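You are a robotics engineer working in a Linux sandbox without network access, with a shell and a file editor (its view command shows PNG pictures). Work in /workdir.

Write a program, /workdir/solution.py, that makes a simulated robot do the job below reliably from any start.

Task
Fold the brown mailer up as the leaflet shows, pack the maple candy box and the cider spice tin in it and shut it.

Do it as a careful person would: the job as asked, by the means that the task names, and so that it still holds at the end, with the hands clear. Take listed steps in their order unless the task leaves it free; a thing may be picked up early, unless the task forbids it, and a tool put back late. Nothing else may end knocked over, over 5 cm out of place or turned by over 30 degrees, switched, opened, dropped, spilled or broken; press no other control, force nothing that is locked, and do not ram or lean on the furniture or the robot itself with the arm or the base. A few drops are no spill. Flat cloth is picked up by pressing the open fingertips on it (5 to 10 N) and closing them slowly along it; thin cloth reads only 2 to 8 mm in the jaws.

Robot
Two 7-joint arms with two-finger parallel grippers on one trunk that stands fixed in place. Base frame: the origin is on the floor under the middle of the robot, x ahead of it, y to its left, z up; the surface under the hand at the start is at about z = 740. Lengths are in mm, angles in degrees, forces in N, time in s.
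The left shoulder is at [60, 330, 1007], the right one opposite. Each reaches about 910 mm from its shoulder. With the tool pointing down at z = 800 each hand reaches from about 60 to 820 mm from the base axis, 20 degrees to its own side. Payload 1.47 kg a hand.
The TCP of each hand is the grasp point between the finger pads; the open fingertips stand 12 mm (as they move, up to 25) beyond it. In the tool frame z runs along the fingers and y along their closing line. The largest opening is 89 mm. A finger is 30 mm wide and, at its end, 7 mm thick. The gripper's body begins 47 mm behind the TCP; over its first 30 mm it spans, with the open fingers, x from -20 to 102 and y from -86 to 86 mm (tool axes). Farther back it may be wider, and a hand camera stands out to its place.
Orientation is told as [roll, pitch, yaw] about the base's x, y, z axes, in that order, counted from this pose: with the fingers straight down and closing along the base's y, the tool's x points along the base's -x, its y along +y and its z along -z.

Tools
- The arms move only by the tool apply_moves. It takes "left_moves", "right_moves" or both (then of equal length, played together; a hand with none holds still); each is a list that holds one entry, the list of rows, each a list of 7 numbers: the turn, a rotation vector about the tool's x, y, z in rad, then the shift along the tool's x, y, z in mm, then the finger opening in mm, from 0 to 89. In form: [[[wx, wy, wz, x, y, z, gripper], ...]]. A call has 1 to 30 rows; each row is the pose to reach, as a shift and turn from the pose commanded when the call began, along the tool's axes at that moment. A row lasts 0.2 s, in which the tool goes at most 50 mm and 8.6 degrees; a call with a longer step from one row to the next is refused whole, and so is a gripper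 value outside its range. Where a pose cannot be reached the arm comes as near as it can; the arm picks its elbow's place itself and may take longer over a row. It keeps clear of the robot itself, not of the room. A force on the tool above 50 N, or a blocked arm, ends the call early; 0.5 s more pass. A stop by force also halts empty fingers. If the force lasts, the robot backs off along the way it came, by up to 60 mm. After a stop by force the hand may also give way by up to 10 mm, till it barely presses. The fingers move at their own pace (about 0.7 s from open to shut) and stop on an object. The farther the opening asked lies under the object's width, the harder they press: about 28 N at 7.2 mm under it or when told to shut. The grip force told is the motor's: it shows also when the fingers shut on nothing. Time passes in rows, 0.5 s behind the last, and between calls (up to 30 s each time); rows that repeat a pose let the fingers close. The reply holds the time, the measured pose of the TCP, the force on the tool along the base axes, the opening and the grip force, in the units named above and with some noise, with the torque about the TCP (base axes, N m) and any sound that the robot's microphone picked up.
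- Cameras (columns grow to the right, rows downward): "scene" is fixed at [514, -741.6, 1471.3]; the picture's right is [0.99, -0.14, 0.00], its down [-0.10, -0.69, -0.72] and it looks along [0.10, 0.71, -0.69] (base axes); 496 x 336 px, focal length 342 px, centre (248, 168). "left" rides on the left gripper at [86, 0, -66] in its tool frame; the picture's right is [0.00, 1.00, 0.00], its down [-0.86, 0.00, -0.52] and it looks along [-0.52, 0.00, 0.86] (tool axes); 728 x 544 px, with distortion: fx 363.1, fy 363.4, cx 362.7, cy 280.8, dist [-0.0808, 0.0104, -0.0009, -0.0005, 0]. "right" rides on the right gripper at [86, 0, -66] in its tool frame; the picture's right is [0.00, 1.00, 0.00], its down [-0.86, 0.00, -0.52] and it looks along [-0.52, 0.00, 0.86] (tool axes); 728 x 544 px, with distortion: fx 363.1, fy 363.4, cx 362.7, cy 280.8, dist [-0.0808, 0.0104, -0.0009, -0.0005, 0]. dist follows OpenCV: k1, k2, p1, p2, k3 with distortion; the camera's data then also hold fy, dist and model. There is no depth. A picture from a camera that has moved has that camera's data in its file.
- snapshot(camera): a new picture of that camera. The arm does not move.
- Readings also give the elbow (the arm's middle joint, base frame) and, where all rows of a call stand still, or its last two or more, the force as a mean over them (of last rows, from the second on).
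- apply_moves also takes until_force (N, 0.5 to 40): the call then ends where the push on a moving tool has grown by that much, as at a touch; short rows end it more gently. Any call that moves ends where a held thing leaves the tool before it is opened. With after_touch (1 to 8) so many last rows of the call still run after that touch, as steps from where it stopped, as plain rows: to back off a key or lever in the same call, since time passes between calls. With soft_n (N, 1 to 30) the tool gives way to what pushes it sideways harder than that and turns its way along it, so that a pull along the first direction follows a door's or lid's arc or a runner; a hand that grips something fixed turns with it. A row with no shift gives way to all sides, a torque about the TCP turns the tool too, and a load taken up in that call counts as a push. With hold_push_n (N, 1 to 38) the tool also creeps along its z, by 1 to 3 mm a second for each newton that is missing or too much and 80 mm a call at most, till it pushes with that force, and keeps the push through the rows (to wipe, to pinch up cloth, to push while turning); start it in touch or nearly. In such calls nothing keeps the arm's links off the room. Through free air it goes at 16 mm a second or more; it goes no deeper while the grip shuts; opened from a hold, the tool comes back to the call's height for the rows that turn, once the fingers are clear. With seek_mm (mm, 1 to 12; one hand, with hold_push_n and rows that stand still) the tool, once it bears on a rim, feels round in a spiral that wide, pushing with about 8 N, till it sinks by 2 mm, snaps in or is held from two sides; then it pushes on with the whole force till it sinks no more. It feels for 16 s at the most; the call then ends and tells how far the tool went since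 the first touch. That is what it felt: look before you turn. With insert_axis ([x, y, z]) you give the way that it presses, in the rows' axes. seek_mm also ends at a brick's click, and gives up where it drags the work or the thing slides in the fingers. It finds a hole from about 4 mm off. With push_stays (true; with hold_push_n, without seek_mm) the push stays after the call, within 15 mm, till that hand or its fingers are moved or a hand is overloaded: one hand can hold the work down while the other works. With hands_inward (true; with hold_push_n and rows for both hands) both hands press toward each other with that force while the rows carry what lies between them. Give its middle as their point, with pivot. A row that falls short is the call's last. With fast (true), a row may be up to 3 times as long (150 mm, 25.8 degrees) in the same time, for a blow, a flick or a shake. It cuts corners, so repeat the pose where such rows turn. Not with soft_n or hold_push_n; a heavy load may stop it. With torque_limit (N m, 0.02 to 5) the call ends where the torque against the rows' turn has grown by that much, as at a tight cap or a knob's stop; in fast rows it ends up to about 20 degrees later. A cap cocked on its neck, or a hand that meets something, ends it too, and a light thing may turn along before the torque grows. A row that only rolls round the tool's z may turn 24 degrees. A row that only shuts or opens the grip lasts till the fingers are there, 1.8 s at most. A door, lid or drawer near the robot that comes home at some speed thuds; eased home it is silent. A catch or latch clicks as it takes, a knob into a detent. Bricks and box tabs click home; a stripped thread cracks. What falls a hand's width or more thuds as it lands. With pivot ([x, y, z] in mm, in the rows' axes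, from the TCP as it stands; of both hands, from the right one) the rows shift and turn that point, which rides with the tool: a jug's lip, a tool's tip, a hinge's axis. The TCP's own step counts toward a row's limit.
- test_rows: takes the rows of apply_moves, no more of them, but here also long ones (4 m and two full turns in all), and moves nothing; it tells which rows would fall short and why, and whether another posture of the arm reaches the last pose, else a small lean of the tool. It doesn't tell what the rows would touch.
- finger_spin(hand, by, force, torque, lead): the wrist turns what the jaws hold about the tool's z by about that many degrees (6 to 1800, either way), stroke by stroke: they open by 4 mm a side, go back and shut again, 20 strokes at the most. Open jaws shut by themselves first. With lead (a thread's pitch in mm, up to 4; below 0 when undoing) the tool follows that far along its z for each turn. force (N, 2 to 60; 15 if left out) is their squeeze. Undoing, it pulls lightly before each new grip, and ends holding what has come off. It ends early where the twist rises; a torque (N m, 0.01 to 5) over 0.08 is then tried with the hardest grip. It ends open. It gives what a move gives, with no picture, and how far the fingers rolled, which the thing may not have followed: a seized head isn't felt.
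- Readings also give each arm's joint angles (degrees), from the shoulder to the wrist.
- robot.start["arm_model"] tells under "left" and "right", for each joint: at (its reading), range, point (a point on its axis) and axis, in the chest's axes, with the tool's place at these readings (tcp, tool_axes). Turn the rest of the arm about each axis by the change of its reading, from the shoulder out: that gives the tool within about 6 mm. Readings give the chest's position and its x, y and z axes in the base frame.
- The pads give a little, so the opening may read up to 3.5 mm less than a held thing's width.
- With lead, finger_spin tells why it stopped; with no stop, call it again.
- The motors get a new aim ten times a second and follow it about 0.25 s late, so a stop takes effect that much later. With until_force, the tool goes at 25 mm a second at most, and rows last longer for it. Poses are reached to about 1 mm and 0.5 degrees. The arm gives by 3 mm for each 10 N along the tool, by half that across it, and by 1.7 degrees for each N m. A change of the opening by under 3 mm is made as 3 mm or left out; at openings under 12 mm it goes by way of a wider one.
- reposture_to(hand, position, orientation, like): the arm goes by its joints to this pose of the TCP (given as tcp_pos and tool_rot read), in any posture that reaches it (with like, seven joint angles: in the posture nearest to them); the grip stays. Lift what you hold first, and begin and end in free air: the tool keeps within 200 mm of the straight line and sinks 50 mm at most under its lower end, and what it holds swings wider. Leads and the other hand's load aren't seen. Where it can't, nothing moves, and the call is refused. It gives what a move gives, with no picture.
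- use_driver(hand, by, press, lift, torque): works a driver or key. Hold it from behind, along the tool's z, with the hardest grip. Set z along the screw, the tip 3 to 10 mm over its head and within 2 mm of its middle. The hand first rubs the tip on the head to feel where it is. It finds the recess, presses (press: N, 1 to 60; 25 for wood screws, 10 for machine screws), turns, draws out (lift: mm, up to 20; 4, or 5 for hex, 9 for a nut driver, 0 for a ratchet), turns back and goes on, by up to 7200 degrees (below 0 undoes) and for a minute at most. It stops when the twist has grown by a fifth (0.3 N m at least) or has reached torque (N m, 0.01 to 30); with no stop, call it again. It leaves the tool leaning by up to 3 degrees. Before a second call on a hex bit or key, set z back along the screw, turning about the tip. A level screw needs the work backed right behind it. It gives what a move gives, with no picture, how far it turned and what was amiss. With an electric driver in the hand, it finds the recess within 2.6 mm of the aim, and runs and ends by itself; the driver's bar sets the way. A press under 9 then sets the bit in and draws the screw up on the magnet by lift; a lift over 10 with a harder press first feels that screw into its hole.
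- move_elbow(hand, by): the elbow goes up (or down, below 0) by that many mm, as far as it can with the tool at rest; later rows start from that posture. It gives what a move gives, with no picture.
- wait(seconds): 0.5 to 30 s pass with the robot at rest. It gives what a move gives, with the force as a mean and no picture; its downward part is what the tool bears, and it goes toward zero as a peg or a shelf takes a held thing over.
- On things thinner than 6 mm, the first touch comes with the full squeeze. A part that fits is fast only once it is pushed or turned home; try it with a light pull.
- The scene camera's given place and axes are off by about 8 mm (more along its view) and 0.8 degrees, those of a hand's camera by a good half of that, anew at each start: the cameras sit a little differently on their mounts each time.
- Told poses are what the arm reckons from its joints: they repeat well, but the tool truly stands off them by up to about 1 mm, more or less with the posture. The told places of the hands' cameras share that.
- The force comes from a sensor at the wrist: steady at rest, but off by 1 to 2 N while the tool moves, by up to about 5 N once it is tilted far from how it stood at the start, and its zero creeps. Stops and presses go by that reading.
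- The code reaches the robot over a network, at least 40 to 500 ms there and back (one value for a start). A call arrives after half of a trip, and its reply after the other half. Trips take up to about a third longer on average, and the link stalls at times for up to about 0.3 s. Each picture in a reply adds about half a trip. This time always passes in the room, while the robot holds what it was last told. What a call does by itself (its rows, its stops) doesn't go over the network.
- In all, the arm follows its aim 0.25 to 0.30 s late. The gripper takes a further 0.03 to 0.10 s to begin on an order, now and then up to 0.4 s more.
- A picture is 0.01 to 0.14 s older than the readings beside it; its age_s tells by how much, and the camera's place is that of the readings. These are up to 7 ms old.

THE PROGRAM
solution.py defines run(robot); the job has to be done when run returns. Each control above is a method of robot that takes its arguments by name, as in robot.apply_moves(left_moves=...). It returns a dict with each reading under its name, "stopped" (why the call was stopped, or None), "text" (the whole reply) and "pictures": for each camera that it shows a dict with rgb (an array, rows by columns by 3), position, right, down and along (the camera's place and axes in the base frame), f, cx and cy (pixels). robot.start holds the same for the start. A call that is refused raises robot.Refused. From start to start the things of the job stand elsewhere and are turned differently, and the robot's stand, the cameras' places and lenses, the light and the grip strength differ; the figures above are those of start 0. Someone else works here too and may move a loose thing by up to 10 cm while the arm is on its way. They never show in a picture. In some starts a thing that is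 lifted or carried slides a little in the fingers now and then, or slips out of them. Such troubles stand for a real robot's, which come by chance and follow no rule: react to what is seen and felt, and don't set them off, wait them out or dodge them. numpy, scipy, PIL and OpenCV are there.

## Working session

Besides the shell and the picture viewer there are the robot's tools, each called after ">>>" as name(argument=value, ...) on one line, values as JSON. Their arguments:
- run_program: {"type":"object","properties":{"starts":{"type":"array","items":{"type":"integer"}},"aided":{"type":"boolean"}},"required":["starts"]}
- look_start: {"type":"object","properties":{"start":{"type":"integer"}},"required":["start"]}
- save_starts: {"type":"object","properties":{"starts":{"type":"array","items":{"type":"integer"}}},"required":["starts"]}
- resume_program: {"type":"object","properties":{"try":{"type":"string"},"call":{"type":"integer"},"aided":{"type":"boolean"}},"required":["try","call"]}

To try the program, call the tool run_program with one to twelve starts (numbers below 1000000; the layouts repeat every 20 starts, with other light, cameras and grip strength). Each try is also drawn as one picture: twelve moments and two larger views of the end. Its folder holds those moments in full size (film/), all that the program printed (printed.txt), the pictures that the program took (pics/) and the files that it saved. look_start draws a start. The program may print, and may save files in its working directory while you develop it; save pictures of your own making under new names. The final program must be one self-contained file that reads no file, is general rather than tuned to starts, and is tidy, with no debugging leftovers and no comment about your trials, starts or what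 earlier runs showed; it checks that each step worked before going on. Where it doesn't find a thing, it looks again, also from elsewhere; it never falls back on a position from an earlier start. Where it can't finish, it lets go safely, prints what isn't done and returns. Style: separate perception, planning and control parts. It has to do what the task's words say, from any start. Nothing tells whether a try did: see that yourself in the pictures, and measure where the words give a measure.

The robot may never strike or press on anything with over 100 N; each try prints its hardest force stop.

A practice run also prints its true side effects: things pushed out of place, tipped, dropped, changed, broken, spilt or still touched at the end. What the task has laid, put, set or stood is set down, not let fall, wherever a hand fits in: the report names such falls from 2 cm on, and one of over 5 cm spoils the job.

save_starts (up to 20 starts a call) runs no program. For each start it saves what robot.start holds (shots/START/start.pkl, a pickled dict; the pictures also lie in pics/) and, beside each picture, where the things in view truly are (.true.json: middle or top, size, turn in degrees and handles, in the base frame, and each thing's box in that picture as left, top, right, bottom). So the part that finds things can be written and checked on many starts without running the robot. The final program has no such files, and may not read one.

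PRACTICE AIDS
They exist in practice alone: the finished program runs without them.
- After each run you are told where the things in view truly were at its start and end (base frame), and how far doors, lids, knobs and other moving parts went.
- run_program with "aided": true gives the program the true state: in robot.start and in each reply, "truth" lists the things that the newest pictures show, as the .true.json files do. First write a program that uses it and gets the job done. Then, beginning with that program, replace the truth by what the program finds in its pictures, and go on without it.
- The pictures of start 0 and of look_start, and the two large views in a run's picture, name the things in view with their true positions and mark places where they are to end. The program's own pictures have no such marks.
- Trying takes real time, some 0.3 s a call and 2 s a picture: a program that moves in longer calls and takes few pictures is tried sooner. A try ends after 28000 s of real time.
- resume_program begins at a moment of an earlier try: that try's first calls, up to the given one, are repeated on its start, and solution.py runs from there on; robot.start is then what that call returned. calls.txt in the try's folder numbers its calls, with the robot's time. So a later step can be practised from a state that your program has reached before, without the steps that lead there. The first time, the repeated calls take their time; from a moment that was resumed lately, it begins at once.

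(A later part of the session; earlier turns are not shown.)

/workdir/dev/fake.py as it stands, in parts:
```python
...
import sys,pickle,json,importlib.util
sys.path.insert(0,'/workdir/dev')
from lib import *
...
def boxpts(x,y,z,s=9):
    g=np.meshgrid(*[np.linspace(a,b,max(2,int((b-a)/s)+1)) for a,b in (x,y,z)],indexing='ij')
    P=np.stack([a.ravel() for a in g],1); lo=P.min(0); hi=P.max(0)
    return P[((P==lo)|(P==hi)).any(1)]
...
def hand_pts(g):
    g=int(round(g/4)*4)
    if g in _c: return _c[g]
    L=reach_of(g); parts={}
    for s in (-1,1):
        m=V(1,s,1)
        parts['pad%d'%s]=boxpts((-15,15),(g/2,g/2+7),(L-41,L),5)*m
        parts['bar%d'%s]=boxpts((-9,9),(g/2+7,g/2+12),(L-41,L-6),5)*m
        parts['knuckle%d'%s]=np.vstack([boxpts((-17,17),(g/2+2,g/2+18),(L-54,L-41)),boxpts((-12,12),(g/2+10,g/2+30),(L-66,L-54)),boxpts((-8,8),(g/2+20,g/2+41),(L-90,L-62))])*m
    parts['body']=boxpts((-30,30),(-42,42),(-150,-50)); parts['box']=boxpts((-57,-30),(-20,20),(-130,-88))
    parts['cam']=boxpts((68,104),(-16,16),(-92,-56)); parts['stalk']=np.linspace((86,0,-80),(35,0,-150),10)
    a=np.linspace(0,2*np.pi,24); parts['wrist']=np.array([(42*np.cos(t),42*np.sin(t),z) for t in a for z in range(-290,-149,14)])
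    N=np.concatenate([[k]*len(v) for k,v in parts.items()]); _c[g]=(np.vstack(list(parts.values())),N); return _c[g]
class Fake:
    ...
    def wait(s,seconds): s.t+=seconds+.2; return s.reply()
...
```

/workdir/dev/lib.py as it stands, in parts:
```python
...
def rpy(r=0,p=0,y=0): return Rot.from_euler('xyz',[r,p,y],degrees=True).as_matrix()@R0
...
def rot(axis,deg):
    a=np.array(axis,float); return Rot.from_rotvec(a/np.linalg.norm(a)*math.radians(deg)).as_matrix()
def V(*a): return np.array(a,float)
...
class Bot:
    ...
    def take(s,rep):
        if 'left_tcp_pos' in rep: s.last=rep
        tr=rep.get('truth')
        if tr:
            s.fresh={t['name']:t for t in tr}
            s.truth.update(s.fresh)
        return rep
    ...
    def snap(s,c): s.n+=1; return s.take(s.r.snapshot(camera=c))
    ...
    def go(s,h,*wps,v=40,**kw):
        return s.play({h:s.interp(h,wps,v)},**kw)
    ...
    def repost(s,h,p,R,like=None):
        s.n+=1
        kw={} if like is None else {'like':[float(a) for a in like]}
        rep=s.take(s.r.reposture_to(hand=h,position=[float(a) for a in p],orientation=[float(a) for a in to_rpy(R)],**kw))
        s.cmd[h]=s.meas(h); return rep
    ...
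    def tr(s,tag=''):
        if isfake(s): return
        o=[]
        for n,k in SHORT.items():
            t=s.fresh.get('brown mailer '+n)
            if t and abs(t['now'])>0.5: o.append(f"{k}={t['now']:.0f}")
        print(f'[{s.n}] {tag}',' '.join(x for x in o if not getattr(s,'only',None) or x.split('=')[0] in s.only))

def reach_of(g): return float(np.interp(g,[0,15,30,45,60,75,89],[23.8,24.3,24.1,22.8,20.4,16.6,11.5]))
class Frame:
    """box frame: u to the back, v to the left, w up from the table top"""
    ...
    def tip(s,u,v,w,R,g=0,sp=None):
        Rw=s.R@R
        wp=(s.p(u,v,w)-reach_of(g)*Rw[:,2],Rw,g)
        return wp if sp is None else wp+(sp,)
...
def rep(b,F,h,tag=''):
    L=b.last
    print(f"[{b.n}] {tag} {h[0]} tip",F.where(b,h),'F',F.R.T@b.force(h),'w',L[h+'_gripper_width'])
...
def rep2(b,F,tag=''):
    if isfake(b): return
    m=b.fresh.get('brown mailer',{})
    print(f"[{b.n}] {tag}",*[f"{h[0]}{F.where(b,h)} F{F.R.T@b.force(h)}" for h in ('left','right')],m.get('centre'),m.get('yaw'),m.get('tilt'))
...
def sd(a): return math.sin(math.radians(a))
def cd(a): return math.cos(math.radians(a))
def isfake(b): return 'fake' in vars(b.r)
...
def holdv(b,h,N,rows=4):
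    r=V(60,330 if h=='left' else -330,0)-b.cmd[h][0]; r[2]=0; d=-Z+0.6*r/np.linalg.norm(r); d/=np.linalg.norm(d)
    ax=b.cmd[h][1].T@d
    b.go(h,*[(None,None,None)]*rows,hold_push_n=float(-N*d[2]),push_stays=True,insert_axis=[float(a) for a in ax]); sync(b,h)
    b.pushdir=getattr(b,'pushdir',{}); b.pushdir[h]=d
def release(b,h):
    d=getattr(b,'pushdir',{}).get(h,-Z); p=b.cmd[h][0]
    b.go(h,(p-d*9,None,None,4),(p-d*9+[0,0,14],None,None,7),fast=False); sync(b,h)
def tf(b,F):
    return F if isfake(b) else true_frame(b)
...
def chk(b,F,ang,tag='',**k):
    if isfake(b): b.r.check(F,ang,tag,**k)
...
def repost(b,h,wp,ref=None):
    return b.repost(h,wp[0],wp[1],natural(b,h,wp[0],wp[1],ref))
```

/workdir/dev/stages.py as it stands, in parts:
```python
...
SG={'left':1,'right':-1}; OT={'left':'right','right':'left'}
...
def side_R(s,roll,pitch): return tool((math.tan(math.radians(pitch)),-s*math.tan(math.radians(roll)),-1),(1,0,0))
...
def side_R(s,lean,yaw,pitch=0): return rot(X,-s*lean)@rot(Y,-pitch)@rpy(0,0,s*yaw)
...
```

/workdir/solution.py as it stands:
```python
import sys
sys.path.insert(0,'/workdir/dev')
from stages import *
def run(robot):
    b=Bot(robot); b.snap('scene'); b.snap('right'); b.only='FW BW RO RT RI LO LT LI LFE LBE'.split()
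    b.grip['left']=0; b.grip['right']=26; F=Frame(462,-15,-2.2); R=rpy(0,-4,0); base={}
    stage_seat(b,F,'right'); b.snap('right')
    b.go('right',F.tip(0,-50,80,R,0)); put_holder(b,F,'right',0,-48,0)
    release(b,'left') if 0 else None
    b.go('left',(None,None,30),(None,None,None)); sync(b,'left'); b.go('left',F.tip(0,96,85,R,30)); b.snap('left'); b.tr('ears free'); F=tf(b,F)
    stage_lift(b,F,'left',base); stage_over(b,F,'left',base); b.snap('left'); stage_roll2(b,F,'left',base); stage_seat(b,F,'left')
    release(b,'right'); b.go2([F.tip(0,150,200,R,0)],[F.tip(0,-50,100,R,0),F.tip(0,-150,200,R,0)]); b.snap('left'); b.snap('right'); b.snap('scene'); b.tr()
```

View /workdir/pics/a.png

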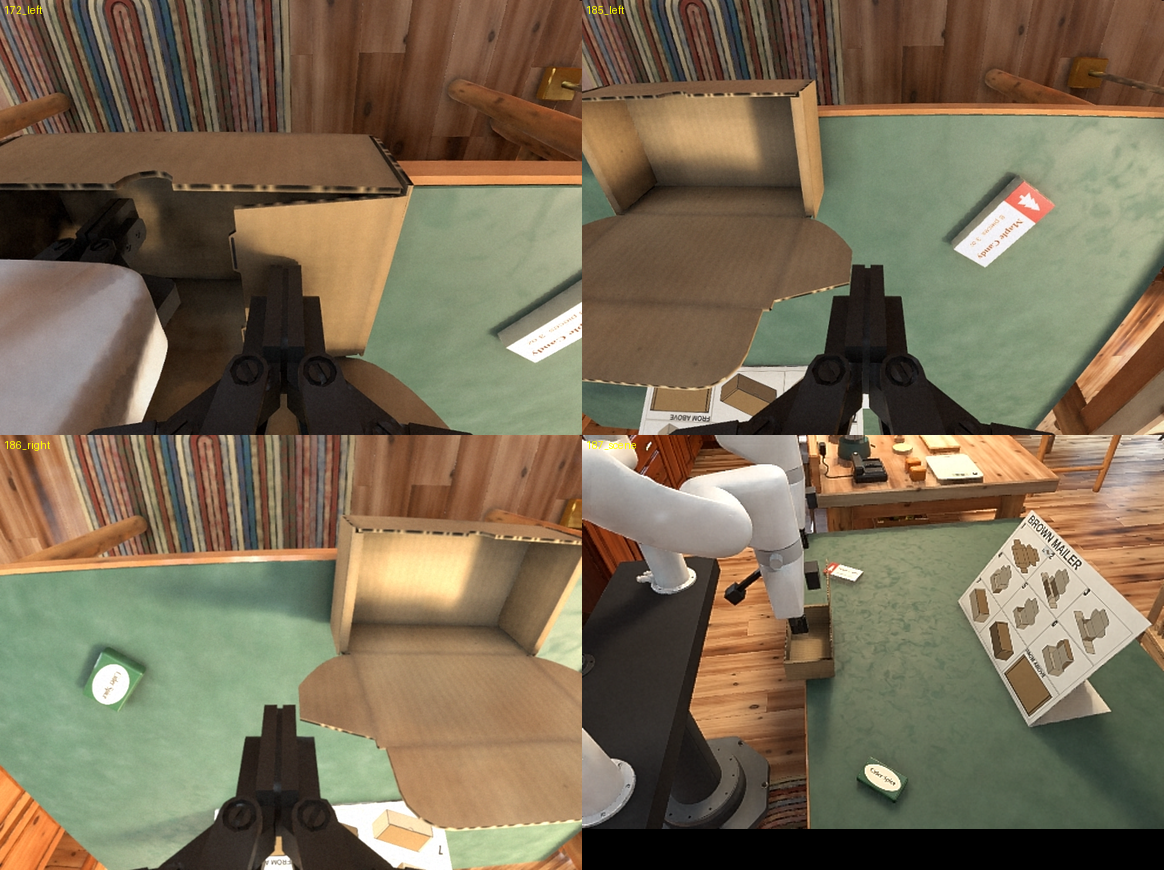

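```bash
cd /workdir
python3 - <<'EOF'
s=open('/workdir/dev/fake.py').read()
a=s.index("        parts['knuckle%d'%s]"); b=s.index("\n",a)
s=s[:a]+"        parts['knuckle%d'%s]=np.vstack([boxpts((-16,16),(g/2+4,g/2+18),(L-52,L-41)),boxpts((-12,12),(g/2+10,g/2+26),(L-60,L-48)),boxpts((-12,12),(g/2+18,g/2+34),(L-68,L-55)),boxpts((-8,8),(g/2+20,g/2+40),(L-90,L-66))])*m"+s[b:]
s=s.replace("parts['body']=boxpts((-30,30),(-42,42),(-150,-50))","parts['body']=np.vstack([boxpts((-21,21),(-40,40),(-80,-48)),boxpts((-30,30),(-42,42),(-150,-80))])")
open('/workdir/dev/fake.py','w').write(s)
EOF
cat > dev/lid.py <<'EOF'
from stages import *
BOX=dict(BW=90,FW=90,LFE=90,LBE=90,RFE=90,RBE=90,LO=90,LT=90,LI=90,RO=90,RT=90,RI=90)
R0H=rpy(0,-4,0); N=(None,None,None)
def stage_move(b,F,G):
    b.go('left',F.tip(-4,95,90,R0H,30),F.tip(-4,94.5,30,R0H,30,20),(None,None,0),N,N,N)
    b.go('left',G.tip(-4,94.5,30.5,R0H,0,12),N,(None,None,30),N,G.tip(-4,95,110,R0H,30),G.tip(-20,190,170,R0H,30))
def floor_hold(b,F,h,v):
    b.go(h,F.tip(-4,v,130,R0H,0),F.tip(-4,v,8,R0H,0),F.tip(-4,v,2,R0H,0,3)); holdv(b,h,25)
def floor_leave(b,F,h,v):
    release(b,h); b.go(h,F.tip(-4,v,130,R0H,0),F.tip(-30,SG[h]*200,180,R0H,0))
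def wing_pusher(F,h,e,g=None,r=37,sp=15,back=56.5):
    s=SG[h]; R=side_R(s,70,90); n=V(-cd(e),-s*sd(e),0)
    c=V(54-r*sd(e),s*(87.5+r*cd(e)),122)-1.5*n
    g=min(62,back-c[0]) if g is None else g
    T=np.array([(x,y,z) for x in(-15,15) for y,z in ((0,0),(7,0),(12,-6))],float); T[:,1]=(T[:,1]+g/2)*(-np.sign(R[0,1])); T=T@R.T
    k=(T@n).max(); Q=T[T@n>k-1.0].mean(0); Q[2]=10
    return F.tip(*(c-Q),R,g,sp)
def stage_wing(b,F,h,base,emax=163):
    s=SG[h]; k='LW' if s>0 else 'RW'; p=wing_pusher(F,h,-25,62); side=F.R@V(0,s,0)
    repost(b,h,(p[0]+side*70+[0,0,60],p[1]))
    b.go(h,(p[0]+side*40,p[1],62),p); chk(b,F,base,'behind')
    b.go(h,*[wing_pusher(F,h,e,62) for e in (0,20,40,60,80,95)]); rep2(b,F,95); b.tr(); chk(b,F,{**base,k:95},95)
    b.go(h,*[wing_pusher(F,h,e,back=k_) for e,k_ in ((105,64),(120,58),(135,56.5),(150,56),(emax,55.5))],N,N); rep(b,F,h,'pinch'); b.tr(); chk(b,F,{**base,k:emax},emax)
    b.take(b.r.wait(seconds=7)); b.tr()
    b.go(h,*[wing_pusher(F,h,e,back=66,r=r) for e,r in ((150,37),(130,38),(110,39))],wing_pusher(F,h,90,62,r=40),wing_pusher(F,h,70,62,r=46),F.tip(20,s*190,150,p[1],62)); b.tr('free'); base[k]=95
def flap_grip(F,lam,t,g,v=-45,d=14,sp=15):
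    H=V(54+104*sd(lam),v,60.5+104*cd(lam)); u=V(-sd(t),0,cd(t))
    return F.tip(*(H+d*u),rot(Y,-t)@rpy(0,0,90),g,sp)
def stage_flap(b,F,base):
    h='right'; repost(b,h,flap_grip(F,0,0,0,v=-130,d=110))
    b.go(h,flap_grip(F,0,0,60,d=75,sp=40),flap_grip(F,0,0,60,sp=25),flap_grip(F,0,0,0),N,N,N); rep(b,F,h,'flap'); chk(b,F,base,'grip')
    b.go(h,*[flap_grip(F,l,l*17/95,0) for l in (10,20,30,40,50,60,70,80,88,95)]); rep2(b,F,'back'); b.tr(); chk(b,F,{**base,'LID':-95,'TF':112},'back')
    b.take(b.r.wait(seconds=6))
    b.go(h,*[flap_grip(F,l,l*17/95,0) for l in (85,75,65,55)],flap_grip(F,55,10,40),N,flap_grip(F,55,10,40,d=100,sp=25)); b.tr('free'); base.update(LID=-55,TF=65)
def stage_pack(b,G,h,name,zb,base):
    t=b.truth[name]; c=V(*t['centre']); s=SG[h]; W=min(t['size'][:2])
    long=t['yaw']+(0 if t['size'][0]>t['size'][1] else 90); yaw=s*90+(long-s*90+90)%180-90
    R=rpy(0,0,yaw); T=Frame(c[0],c[1],0); print(name,c,t['size'],t['yaw'],yaw)
    repost(b,h,T.tip(0,0,150,R,W))
    p=T.tip(0,0,6,R,W); b.go(h,(p[0]+[0,0,60],R,80),(p[0],R,80,20),(None,None,W-8),N,N,N); rep(b,T,h,'grip')
    b.carrying=1; R2=rpy(0,0,s*90); g=W-8; dz=reach_of(W)-reach_of(g)
    up=lambda wp:(wp[0],wp[1],g)+tuple(wp[3:])
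    b.go(h,up(T.tip(0,0,90,R,W,20)),up(G.tip(1,0,90,R2,W,30)))
    b.go(h,up(G.tip(1,0,30,R2,W,15)),up(G.tip(1,0,max(17,zb+6),R2,W,4))); rep(b,G,h,'down'); b.carrying=0
    b.go(h,(None,None,W+5),N,N); chk(b,G,base,'put'); b.go(h,G.tip(1,0,120,R2,W+5,20)); b.snap(h); print(b.truth[name]['centre'],b.truth[name]['yaw'])
    b.go(h,G.tip(-20,s*220,200,R2,0))
EOF
cat > dev/all2.py <<'EOF'
import sys
sys.path.insert(0,'/workdir/dev')
from lid import *
def run(robot):
    b=Bot(robot); F=Frame(462,-16,-2); G=Frame(540,0,0); base=dict(BOX); b.only='LID TF LW RW'.split()
    if isfake(b): repost(b,'left',F.tip(0,150,200,R0H,0)); repost(b,'right',F.tip(0,-150,200,R0H,0))
    b.grip['left']=b.grip['right']=0; b.snap('scene'); b.snap('left')
    stage_move(b,F,G); b.snap('left'); G=tf(b,G)
    floor_hold(b,G,'right',-20); stage_wing(b,G,'left',base); floor_leave(b,G,'right',-20)
    repost(b,'left',G.tip(-20,170,200,R0H,0)); floor_hold(b,G,'left',35); stage_wing(b,G,'right',base)
    stage_flap(b,G,base); b.go('right',G.tip(40,-220,230,rpy(0,0,90),0)); floor_leave(b,G,'left',35); b.snap('left'); b.snap('scene'); b.tr(); G=tf(b,G)
    stage_pack(b,G,'left','maple candy box',3,base); b.snap('right'); stage_pack(b,G,'right','cider spice tin',19,base); b.snap('scene'); b.tr()
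EOF
python3 dev/fake.py 0 440 dev/all2.py | sed 's/ l.pad-1\/FL:-1//;s/ r.pad-1\/FL:-1//' | grep -v '^\[' | cut -c1-170
```

```text
    #1 repost left [28, -6, -1, 125, -2, 57, -154] err 0
    #2 repost right [26, -10, -2, 129, -2, 57, -153] err 0
    #3 t=9 n=12 l: J7m22 low29pad-1 q[31,15,2,131,-5,31,-145] 
    #4 t=13 n=15 l: J7m13 low29pad-1 q[21,1,-3,122,-1,53,-162] 
    #5 t=16 n=11 r: J7m24 low1pad-1 q[32,32,2,109,-6,36,-142] 
    #6 t=17 n=4 r: J7m33 low1pad-1 q[32,32,2,109,-6,36,-142] 
    #7 repost left [-10, 39, 2, 90, 68, 84, -129] err 0
    #8 t=22 n=5 l: J7m41 low95box q[-5,44,5,91,72,75,-133] 
      chk behind
    #9 t=24 n=7 l: J7m36 low95box q[-4,35,6,107,76,71,-139] gap64pad1/body
      chk 95 l.pad1/LW:0
    #10 t=26 n=7 l: J7m35 low96box q[-2,34,7,108,78,68,-139] gap36pad1/body
      chk 163 l.pad-1/LID:-1 l.pad1/LW:-1
    #11 t=36 n=9 l: J7m35 low95box q[-12,27,1,113,68,82,-140] gap36pad1/body
    #12 t=38 n=5 r: J7m33 low4pad-1 q[32,31,2,107,-5,39,-142] 
    #13 t=40 n=8 r: J7m13 low58pad-1 q[20,-2,-3,124,-2,54,-162] 
    #14 repost left [20, 1, 0, 118, -2, 58, -159] err 0
    #15 t=46 n=10 l: J7m20 low1pad-1 q[29,31,4,111,-7,35,-142] 
    #16 t=48 n=4 l: J7m33 low1pad-1 q[29,31,4,111,-7,35,-142] 
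    #17 repost right [-10, 39, 2, 90, 68, 84, -129] err 0
    #18 t=52 n=5 r: J7m41 low95box q[-5,44,5,91,72,75,-133] 
      chk behind l.body/LW:6
    #19 t=55 n=7 r: J7m36 low95box q[-4,35,6,107,76,71,-139] 
      chk 95 l.body/LW:6 r.pad-1/RW:0
    #20 t=57 n=7 r: J7m35 low96box q[-2,34,7,108,78,69,-139] gap49body/pad-1
      chk 163 l.body/LW:6 r.pad1/LID:-1 r.pad-1/RW:-1
    #21 t=66 n=9 r: J7m35 low95box q[-12,27,1,113,68,82,-140] gap50body/pad-1
    #22 repost right [20, 19, 1, 81, 0, 80, 111] err 0
    #23 t=72 n=10 r: J7m56 low178pad-1 q[26,28,3,84,-2,69,119] gap19wrist/body
      chk grip l.body/LW:6 r.pad-1/TF:-1
    #24 t=77 n=18 r: J7m51 low63pad1 q[28,41,-2,87,-10,37,124] gap25wrist/body
      chk back r.pad-1/TF:-1
    #25 t=86 n=14 r: J7m52 low72pad1 q[26,32,1,74,-6,66,119] gap49wrist/wrist
    #26 t=88 n=5 r: J7m59 low217pad1 q[14,11,-2,99,0,70,102] 
    #27 t=90 n=5 l: J7m33 low4pad-1 q[28,29,4,109,-7,38,-142] 
    #28 t=92 n=8 l: J7m12 low58pad-1 q[17,-2,0,124,-1,54,-163] 
maple candy box [568. 284. 748.] [110.0, 55.0, 16.0] -34.0 146.0
    #29 repost left [5, 11, 1, 113, 0, 56, -29] err 0
    #30 t=98 n=10 l: J4m62 low5pad-1 q[5,25,1,119,0,35,-29] 
    #31 t=102 n=15 l: J4m62 low22pad-1 q[21,29,16,98,-10,54,-49] 
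    #32 t=104 n=8 l: J4m81 low16pad-1 q[22,36,15,100,-12,45,-48] 
    #33 t=105 n=3 l: J4m81 low18pad-1 q[22,36,15,100,-12,45,-48] 
      chk put l.knuckle1/FW:4 l.knuckle-1/BW:4 l.knuckle-1/LID:1
    #34 t=107 n=6 l: J4m81 low35pad-1 q[20,27,17,96,-9,58,-50] 
    #35 t=109 n=6 l: J4m65 low132pad-1 q[2,1,11,116,0,63,-76] 
cider spice tin [ 582. -384.  748.] [85.0, 52.0, 16.0] -41.0 -41.0
    #36 repost right [-8, 13, 2, 109, -1, 57, -144] err 0
    #37 t=115 n=10 r: J7m31 low5pad-1 q[-8,28,2,116,-2,37,-144] 
    #38 t=119 n=18 r: J7m31 low22pad-1 q[29,29,7,98,-4,54,-53] 
    #39 t=121 n=6 r: J4m81 low24pad-1 q[29,35,6,100,-5,45,-52] 
    #40 t=123 n=3 r: J4m81 low26pad-1 q[29,35,6,100,-5,45,-52] 
      chk put
    #41 t=124 n=5 r: J4m81 low44pad-1 q[28,26,7,96,-4,58,-53] gap48cam/cam
    #42 t=126 n=6 r: J4m65 low132pad-1 q[13,1,0,116,0,63,-77] gap59cam/cam
```

```bash
cd /workdir; ls; ls dev
```

```text
dev
pics
runs
shots
solution.py
start0
__pycache__
all.py
all2.py
fake.py
kin.py
lib.py
lid.py
model.py
sheet.py
stages.py
vis.py
```

```bash
cd /workdir; cat dev/lib.py; cat dev/lid.py; cat dev/all2.py; cat dev/all.py
```

```text
import numpy as np, math, json, pickle, time
from scipy.spatial.transform import Rotation as Rot
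np.set_printoptions(precision=1,suppress=True,linewidth=200)
R0=np.diag([-1.,1.,-1.])
def rpy(r=0,p=0,y=0): return Rot.from_euler('xyz',[r,p,y],degrees=True).as_matrix()@R0
def to_rpy(R): return Rot.from_matrix(R@R0.T).as_euler('xyz',degrees=True)
def rot(axis,deg):
    a=np.array(axis,float); return Rot.from_rotvec(a/np.linalg.norm(a)*math.radians(deg)).as_matrix()
def V(*a): return np.array(a,float)
X,Y,Z=np.eye(3)
def ang(Ra,Rb): return math.degrees(np.linalg.norm(Rot.from_matrix(Ra.T@Rb).as_rotvec()))
SHORT={'front wall':'FW','back wall':'BW','left front ear':'LFE','right front ear':'RFE','left back ear':'LBE','right back ear':'RBE','left outer wall':'LO','left wall top':'LT','left inner wall':'LI','right outer wall':'RO','right wall top':'RT','right inner wall':'RI','lid':'LID','left lid wing':'LW','right lid wing':'RW','tuck flap':'TF'}
class Bot:
    def __init__(s,robot):
        s.r=robot; s.last=robot.start; s.cmd={}; s.grip={}; s.truth={}; s.fresh={}; s.n=0
        s.take(robot.start)
        for h in ('left','right'):
            s.cmd[h]=s.meas(h); s.grip[h]=min(89,max(0,s.last[h+'_gripper_width']))
    def take(s,rep):
        if 'left_tcp_pos' in rep: s.last=rep
        tr=rep.get('truth')
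        if tr:
            s.fresh={t['name']:t for t in tr}
            s.truth.update(s.fresh)
        return rep
    def meas(s,h): return V(*s.last[h+'_tcp_pos']), rpy(*s.last[h+'_tool_rot'])
    def force(s,h): return V(*s.last[h+'_force'])
    def snap(s,c): s.n+=1; return s.take(s.r.snapshot(camera=c))
    def interp(s,h,wps,v=40,w=7.5):
        p,R=s.cmd[h]; g=s.grip[h]; out=[]
        for wp in wps:
            p1=p if wp[0] is None else V(*wp[0]); R1=R if wp[1] is None else wp[1]; g1=g if wp[2] is None else wp[2]
            vv=wp[3] if len(wp)>3 else v
            rv=Rot.from_matrix(R.T@R1).as_rotvec()
            n=max(1,math.ceil(np.linalg.norm(p1-p)/vv-1e-6),math.ceil(math.degrees(np.linalg.norm(rv))/w-1e-6))
            for i in range(1,n+1):
                out.append((p+(p1-p)*i/n,R@Rot.from_rotvec(rv*i/n).as_matrix(),g+(g1-g)*i/n))
            p,R,g=p1,R1,g1
        return out
    def rows(s,h,path):
        p0,R0_=s.cmd[h]
        return [[*map(float,Rot.from_matrix(R0_.T@R).as_rotvec()),*map(float,R0_.T@(p-p0)),float(g)] for p,R,g in path]
    def play(s,paths,**kw):
        n=max(len(p) for p in paths.values())
        paths={h:p+[p[-1]]*(n-len(p)) for h,p in paths.items()}
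        for i in range(0,n,30):
            a={h+'_moves':[s.rows(h,p[i:i+30])] for h,p in paths.items()}
            s.n+=1
            rep=s.take(s.r.apply_moves(**a,**kw))
            for h,p in paths.items():
                e=p[i:i+30][-1]; s.cmd[h]=(e[0],e[1]); s.grip[h]=e[2]
            extra=[l for l in rep['text'].split('\n') if not any(l.startswith(k) for k in ('t:','left_','right_','chest','left joints allow','right joints allow'))]
            extra=[l.split('; the commanded')[0].replace('the force on the tool changed by as much as was asked','touch') for l in extra]
            extra=[l for l in extra if not l.startswith('stops so far')]
            if extra: print('  NOTE',s.n,extra)
            if rep['stopped'] and 'limit' in rep['stopped']: raise SystemExit('force stop')
            if rep['stopped']:
                for h in paths: s.cmd[h]=s.meas(h)
                if 'left the tool' in rep['stopped'] and not getattr(s,'carrying',0):
                    k=int(rep['text'].split('stopped in row ')[1].split()[0])
                    return s.play({h:p[i+k-1:] for h,p in paths.items()},**kw)
                break
            bad=False
            for h in paths:
                p,R=s.meas(h)
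                if np.linalg.norm(p-s.cmd[h][0])>3+0.6*np.linalg.norm(s.force(h)) or ang(R,s.cmd[h][1])>3:
                    if not kw: print('  SHORT',h,p-s.cmd[h][0],round(ang(R,s.cmd[h][1]),1),s.last[h+'_joint angles'])
                    s.cmd[h]=(p,R); bad=True
            if bad: break
        return rep
    def go(s,h,*wps,v=40,**kw):
        return s.play({h:s.interp(h,wps,v)},**kw)
    def go2(s,l,r,v=40,**kw):
        return s.play({'left':s.interp('left',l,v),'right':s.interp('right',r,v)},**kw)
    def repost(s,h,p,R,like=None):
        s.n+=1
        kw={} if like is None else {'like':[float(a) for a in like]}
        rep=s.take(s.r.reposture_to(hand=h,position=[float(a) for a in p],orientation=[float(a) for a in to_rpy(R)],**kw))
        s.cmd[h]=s.meas(h); return rep
    def st(s,h,tag=''):
        L=s.last; p,R=s.meas(h)
        print(f"[{s.n}] {tag} t={L['t']:.1f} {h[0]}",L[h+'_tcp_pos'],'err',np.round(p-s.cmd[h][0],1),'rot',L[h+'_tool_rot'],'F',L[h+'_force'],'w',L[h+'_gripper_width'],'J',[round(a) for a in L[h+'_joint angles']])
    def tr(s,tag=''):
        if isfake(s): return
        o=[]
        for n,k in SHORT.items():
            t=s.fresh.get('brown mailer '+n)
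            if t and abs(t['now'])>0.5: o.append(f"{k}={t['now']:.0f}")
        print(f'[{s.n}] {tag}',' '.join(x for x in o if not getattr(s,'only',None) or x.split('=')[0] in s.only))

def reach_of(g): return float(np.interp(g,[0,15,30,45,60,75,89],[23.8,24.3,24.1,22.8,20.4,16.6,11.5]))
class Frame:
    """box frame: u to the back, v to the left, w up from the table top"""
    def __init__(s,x,y,yaw,z=740.): s.C=V(x,y,z); s.yaw=yaw; s.R=rot(Z,yaw)
    def p(s,u,v,w): return s.C+s.R@V(u,v,w)
    def inv(s,p): return s.R.T@(np.array(p)-s.C)
    def tip(s,u,v,w,R,g=0,sp=None):
        Rw=s.R@R
        wp=(s.p(u,v,w)-reach_of(g)*Rw[:,2],Rw,g)
        return wp if sp is None else wp+(sp,)
    def where(s,b,h):
        p,R=b.meas(h); return s.inv(p+reach_of(b.grip[h])*R[:,2])
def true_frame(b):
    T=b.fresh; m=T['brown mailer']; yaw=m['yaw']+90
    A=[];B=[]
    for n,uv in {'front wall':(-54,0),'back wall':(54,0),'left outer wall':(0,98),'right outer wall':(0,-98)}.items():
        t=T.get('brown mailer '+n)
        if t: A.append(uv); B.append(t['pivot'][:2])
    A.append((0,0)); B.append(m['centre'][:2])
    A=np.array(A,float);B=np.array(B,float)
    if len(A)>=4:
        a=A-A.mean(0); c=B-B.mean(0); y2=math.degrees(math.atan2((a[:,0]*c[:,1]-a[:,1]*c[:,0]).sum(),(a*c).sum()))
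        yaw=float(np.clip(y2,yaw-.5,yaw+.5))
    C=B.mean(0)-(rot(Z,yaw)[:2,:2]@A.mean(0))
    print('frame',C,round(yaw,1))
    return Frame(C[0],C[1],yaw)
def rep(b,F,h,tag=''):
    L=b.last
    print(f"[{b.n}] {tag} {h[0]} tip",F.where(b,h),'F',F.R.T@b.force(h),'w',L[h+'_gripper_width'])
def up(b,h,dz,v=40): return b.go(h,(b.cmd[h][0]+[0,0,dz],None,None),v=v)
def shift(b,h,d,v=40,**kw): return b.go(h,(b.cmd[h][0]+d,None,None),v=v,**kw)
def press(b,h,N,d=-Z,k=0.4,tol=1.5,maxstep=5):
    for i in range(8):
        f=-b.force(h)@d
        if abs(f-N)<tol: break
        shift(b,h,d*float(np.clip((N-f)*k,-maxstep,maxstep)),v=3)
    return -b.force(h)@d
def A(b,k):
    for n,s in SHORT.items():
        if s==k:
            t=b.fresh.get('brown mailer '+n); return None if t is None else t['now']
def hold(b,h,N,rows=3):
    r=b.go(h,*[(None,None,None)]*rows,hold_push_n=N,push_stays=True)
    b.cmd[h]=b.meas(h); return r
def rep2(b,F,tag=''):
    if isfake(b): return
    m=b.fresh.get('brown mailer',{})
    print(f"[{b.n}] {tag}",*[f"{h[0]}{F.where(b,h)} F{F.R.T@b.force(h)}" for h in ('left','right')],m.get('centre'),m.get('yaw'),m.get('tilt'))
def drag(b,h,F0,F1,uv,R,N=8):
    b.go(h,F0.tip(*uv,100,R,89),F0.tip(*uv,15,R,89))
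    b.go(h,F0.tip(*uv,-5,R,89,3),until_force=3)
    w=F0.where(b,h)[2]
    b.go(h,(None,None,None),(None,None,None),hold_push_n=N); b.cmd[h]=b.meas(h)
    b.go(h,F1.tip(*uv,w,R,89,12),hold_push_n=N); b.cmd[h]=b.meas(h)
    up(b,h,30,v=10)
def tool(z,x):
    z=V(*z); z/=np.linalg.norm(z); x=V(*x); x=x-z*(x@z); x/=np.linalg.norm(x); return np.column_stack([x,np.cross(z,x),z])
def sd(a): return math.sin(math.radians(a))
def cd(a): return math.cos(math.radians(a))
def isfake(b): return 'fake' in vars(b.r)
def sync(b,h): b.cmd[h]=b.meas(h)
def holdv(b,h,N,rows=4):
    r=V(60,330 if h=='left' else -330,0)-b.cmd[h][0]; r[2]=0; d=-Z+0.6*r/np.linalg.norm(r); d/=np.linalg.norm(d)
    ax=b.cmd[h][1].T@d
    b.go(h,*[(None,None,None)]*rows,hold_push_n=float(-N*d[2]),push_stays=True,insert_axis=[float(a) for a in ax]); sync(b,h)
    b.pushdir=getattr(b,'pushdir',{}); b.pushdir[h]=d
def release(b,h):
    d=getattr(b,'pushdir',{}).get(h,-Z); p=b.cmd[h][0]
    b.go(h,(p-d*9,None,None,4),(p-d*9+[0,0,14],None,None,7),fast=False); sync(b,h)
def tf(b,F):
    return F if isfake(b) else true_frame(b)
def sols(h,p,R,n=30,start=0):
    from kin import Arm
    d=pickle.load(open(f'/workdir/shots/{start}/start.pkl','rb'))
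    a=Arm(d,h); rng=np.random.default_rng(0); out=[]
    for k in range(n):
        q=a.q0+rng.normal(0,50,7); q=np.clip(q,a.lim[:,0]+5,a.lim[:,1]-5)
        q,ep,er=a.ik(p,R,q,it=80)
        if ep<1 and er<.5:
            m=np.minimum(q-a.lim[:,0],a.lim[:,1]-q).min(); e=a.fk(q)[2][3]
            out.append((round(e[2]),round(m),q.round().astype(int).tolist()))
    return sorted(out,reverse=True)[:3]
def chk(b,F,ang,tag='',**k):
    if isfake(b): b.r.check(F,ang,tag,**k)
def natural(b,h,p,R,ref=None):
    from kin import Arm
    a=Arm(b.r.start,h); best=None
    az=math.degrees(math.atan2(p[1]-a.pt[0][1],p[0]-a.pt[0][0]))*a.ax[0][2]
    for j5,j6,j7 in ((0,70,-120),(0,70,0),(0,70,120),(80,80,-90),(-80,80,90),(80,80,90),(-80,80,-90),(50,60,-130),(-50,60,-130)):
        q0=V(az,10,0,110,j5,j6,j7) if ref is None else V(*ref)
        q,ep,er=a.ik(p,R,q0,it=80,qref=q0)
        if ep<1 and er<.5:
            c=300*(q[5]<5)+abs(q[2])+0.3*abs(q[4])+0.2*abs(q[6])+2*max(0,25-np.minimum(q-a.lim[:,0],a.lim[:,1]-q).min())
            if best is None or c<best[0]: best=(c,q)
    return best[1]
def repost(b,h,wp,ref=None):
    return b.repost(h,wp[0],wp[1],natural(b,h,wp[0],wp[1],ref))
from stages import *
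BOX=dict(BW=90,FW=90,LFE=90,LBE=90,RFE=90,RBE=90,LO=90,LT=90,LI=90,RO=90,RT=90,RI=90)
R0H=rpy(0,-4,0); N=(None,None,None)
def stage_move(b,F,G):
    b.go('left',F.tip(-4,95,90,R0H,30),F.tip(-4,94.5,30,R0H,30,20),(None,None,0),N,N,N)
    b.go('left',G.tip(-4,94.5,30.5,R0H,0,12),N,(None,None,30),N,G.tip(-4,95,110,R0H,30),G.tip(-20,190,170,R0H,30))
def floor_hold(b,F,h,v):
    b.go(h,F.tip(-4,v,130,R0H,0),F.tip(-4,v,8,R0H,0),F.tip(-4,v,2,R0H,0,3)); holdv(b,h,25)
def floor_leave(b,F,h,v):
    release(b,h); b.go(h,F.tip(-4,v,130,R0H,0),F.tip(-30,SG[h]*200,180,R0H,0))
def wing_pusher(F,h,e,g=None,r=37,sp=15,back=56.5):
    s=SG[h]; R=side_R(s,70,90); n=V(-cd(e),-s*sd(e),0)
    c=V(54-r*sd(e),s*(87.5+r*cd(e)),122)-1.5*n
    g=min(62,back-c[0]) if g is None else g
    T=np.array([(x,y,z) for x in(-15,15) for y,z in ((0,0),(7,0),(12,-6))],float); T[:,1]=(T[:,1]+g/2)*(-np.sign(R[0,1])); T=T@R.T
    k=(T@n).max(); Q=T[T@n>k-1.0].mean(0); Q[2]=10
    return F.tip(*(c-Q),R,g,sp)
def stage_wing(b,F,h,base,emax=163):
    s=SG[h]; k='LW' if s>0 else 'RW'; p=wing_pusher(F,h,-25,62); side=F.R@V(0,s,0)
    repost(b,h,(p[0]+side*70+[0,0,60],p[1]))
    b.go(h,(p[0]+side*40,p[1],62),p); chk(b,F,base,'behind')
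    b.go(h,*[wing_pusher(F,h,e,62) for e in (0,20,40,60,80,95)]); rep2(b,F,95); b.tr(); chk(b,F,{**base,k:95},95)
    b.go(h,*[wing_pusher(F,h,e,back=k_) for e,k_ in ((105,64),(120,58),(135,56.5),(150,56),(emax,55.5))],N,N); rep(b,F,h,'pinch'); b.tr(); chk(b,F,{**base,k:emax},emax)
    b.take(b.r.wait(seconds=7)); b.tr()
    b.go(h,*[wing_pusher(F,h,e,back=66,r=r) for e,r in ((150,37),(130,38),(110,39))],wing_pusher(F,h,90,62,r=40),wing_pusher(F,h,70,62,r=46),F.tip(20,s*190,150,p[1],62)); b.tr('free'); base[k]=95
def flap_grip(F,lam,t,g,v=-45,d=14,sp=15):
    H=V(54+104*sd(lam),v,60.5+104*cd(lam)); u=V(-sd(t),0,cd(t))
    return F.tip(*(H+d*u),rot(Y,-t)@rpy(0,0,90),g,sp)
def stage_flap(b,F,base):
    h='right'; repost(b,h,flap_grip(F,0,0,0,v=-130,d=110))
    b.go(h,flap_grip(F,0,0,60,d=75,sp=40),flap_grip(F,0,0,60,sp=25),flap_grip(F,0,0,0),N,N,N); rep(b,F,h,'flap'); chk(b,F,base,'grip')
    b.go(h,*[flap_grip(F,l,l*17/95,0) for l in (10,20,30,40,50,60,70,80,88,95)]); rep2(b,F,'back'); b.tr(); chk(b,F,{**base,'LID':-95,'TF':112},'back')
    b.take(b.r.wait(seconds=6))
    b.go(h,*[flap_grip(F,l,l*17/95,0) for l in (85,75,65,55)],flap_grip(F,55,10,40),N,flap_grip(F,55,10,40,d=100,sp=25)); b.tr('free'); base.update(LID=-55,TF=65)
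def stage_pack(b,G,h,name,zb,base):
    t=b.truth[name]; c=V(*t['centre']); s=SG[h]; W=min(t['size'][:2])
    long=t['yaw']+(0 if t['size'][0]>t['size'][1] else 90); yaw=s*90+(long-s*90+90)%180-90
    R=rpy(0,0,yaw); T=Frame(c[0],c[1],0); print(name,c,t['size'],t['yaw'],yaw)
    repost(b,h,T.tip(0,0,150,R,W))
    p=T.tip(0,0,6,R,W); b.go(h,(p[0]+[0,0,60],R,80),(p[0],R,80,20),(None,None,W-8),N,N,N); rep(b,T,h,'grip')
    b.carrying=1; R2=rpy(0,0,s*90); g=W-8; dz=reach_of(W)-reach_of(g)
    up=lambda wp:(wp[0],wp[1],g)+tuple(wp[3:])
    b.go(h,up(T.tip(0,0,90,R,W,20)),up(G.tip(1,0,90,R2,W,30)))
    b.go(h,up(G.tip(1,0,30,R2,W,15)),up(G.tip(1,0,max(17,zb+6),R2,W,4))); rep(b,G,h,'down'); b.carrying=0
    b.go(h,(None,None,W+5),N,N); chk(b,G,base,'put'); b.go(h,G.tip(1,0,120,R2,W+5,20)); b.snap(h); print(b.truth[name]['centre'],b.truth[name]['yaw'])
    b.go(h,G.tip(-20,s*220,200,R2,0))
import sys
sys.path.insert(0,'/workdir/dev')
from lid import *
def run(robot):
    b=Bot(robot); F=Frame(462,-16,-2); G=Frame(540,0,0); base=dict(BOX); b.only='LID TF LW RW'.split()
    if isfake(b): repost(b,'left',F.tip(0,150,200,R0H,0)); repost(b,'right',F.tip(0,-150,200,R0H,0))
    b.grip['left']=b.grip['right']=0; b.snap('scene'); b.snap('left')
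    stage_move(b,F,G); b.snap('left'); G=tf(b,G)
    floor_hold(b,G,'right',-20); stage_wing(b,G,'left',base); floor_leave(b,G,'right',-20)
    repost(b,'left',G.tip(-20,170,200,R0H,0)); floor_hold(b,G,'left',35); stage_wing(b,G,'right',base)
    stage_flap(b,G,base); b.go('right',G.tip(40,-220,230,rpy(0,0,90),0)); floor_leave(b,G,'left',35); b.snap('left'); b.snap('scene'); b.tr(); G=tf(b,G)
    stage_pack(b,G,'left','maple candy box',3,base); b.snap('right'); stage_pack(b,G,'right','cider spice tin',19,base); b.snap('scene'); b.tr()
import sys
sys.path.insert(0,'/workdir/dev')
from stages import *
def run(robot):
    b=Bot(robot); F0=true_frame(b); robot.verbose=False
    F=Frame(EDGE+33,-20,0)
    stage_slide(b,F0,F); stage_back(b,F)
    stage_back2(b,F); stage_front(b,F)
    b.go('left',against(F,(-110,120,150),Z,RF))
    stage_ears(b,F,'left'); swap(b,F,'left',0,35,80); stage_ears(b,F,'right'); print('-----'); robot.verbose=True
    release(b,'left'); b.go('left',holder(F,'left',2,48,20,0),(None,None,None)); put_holder(b,F,'left',2,48,0)
    stage_right(b,F)
```

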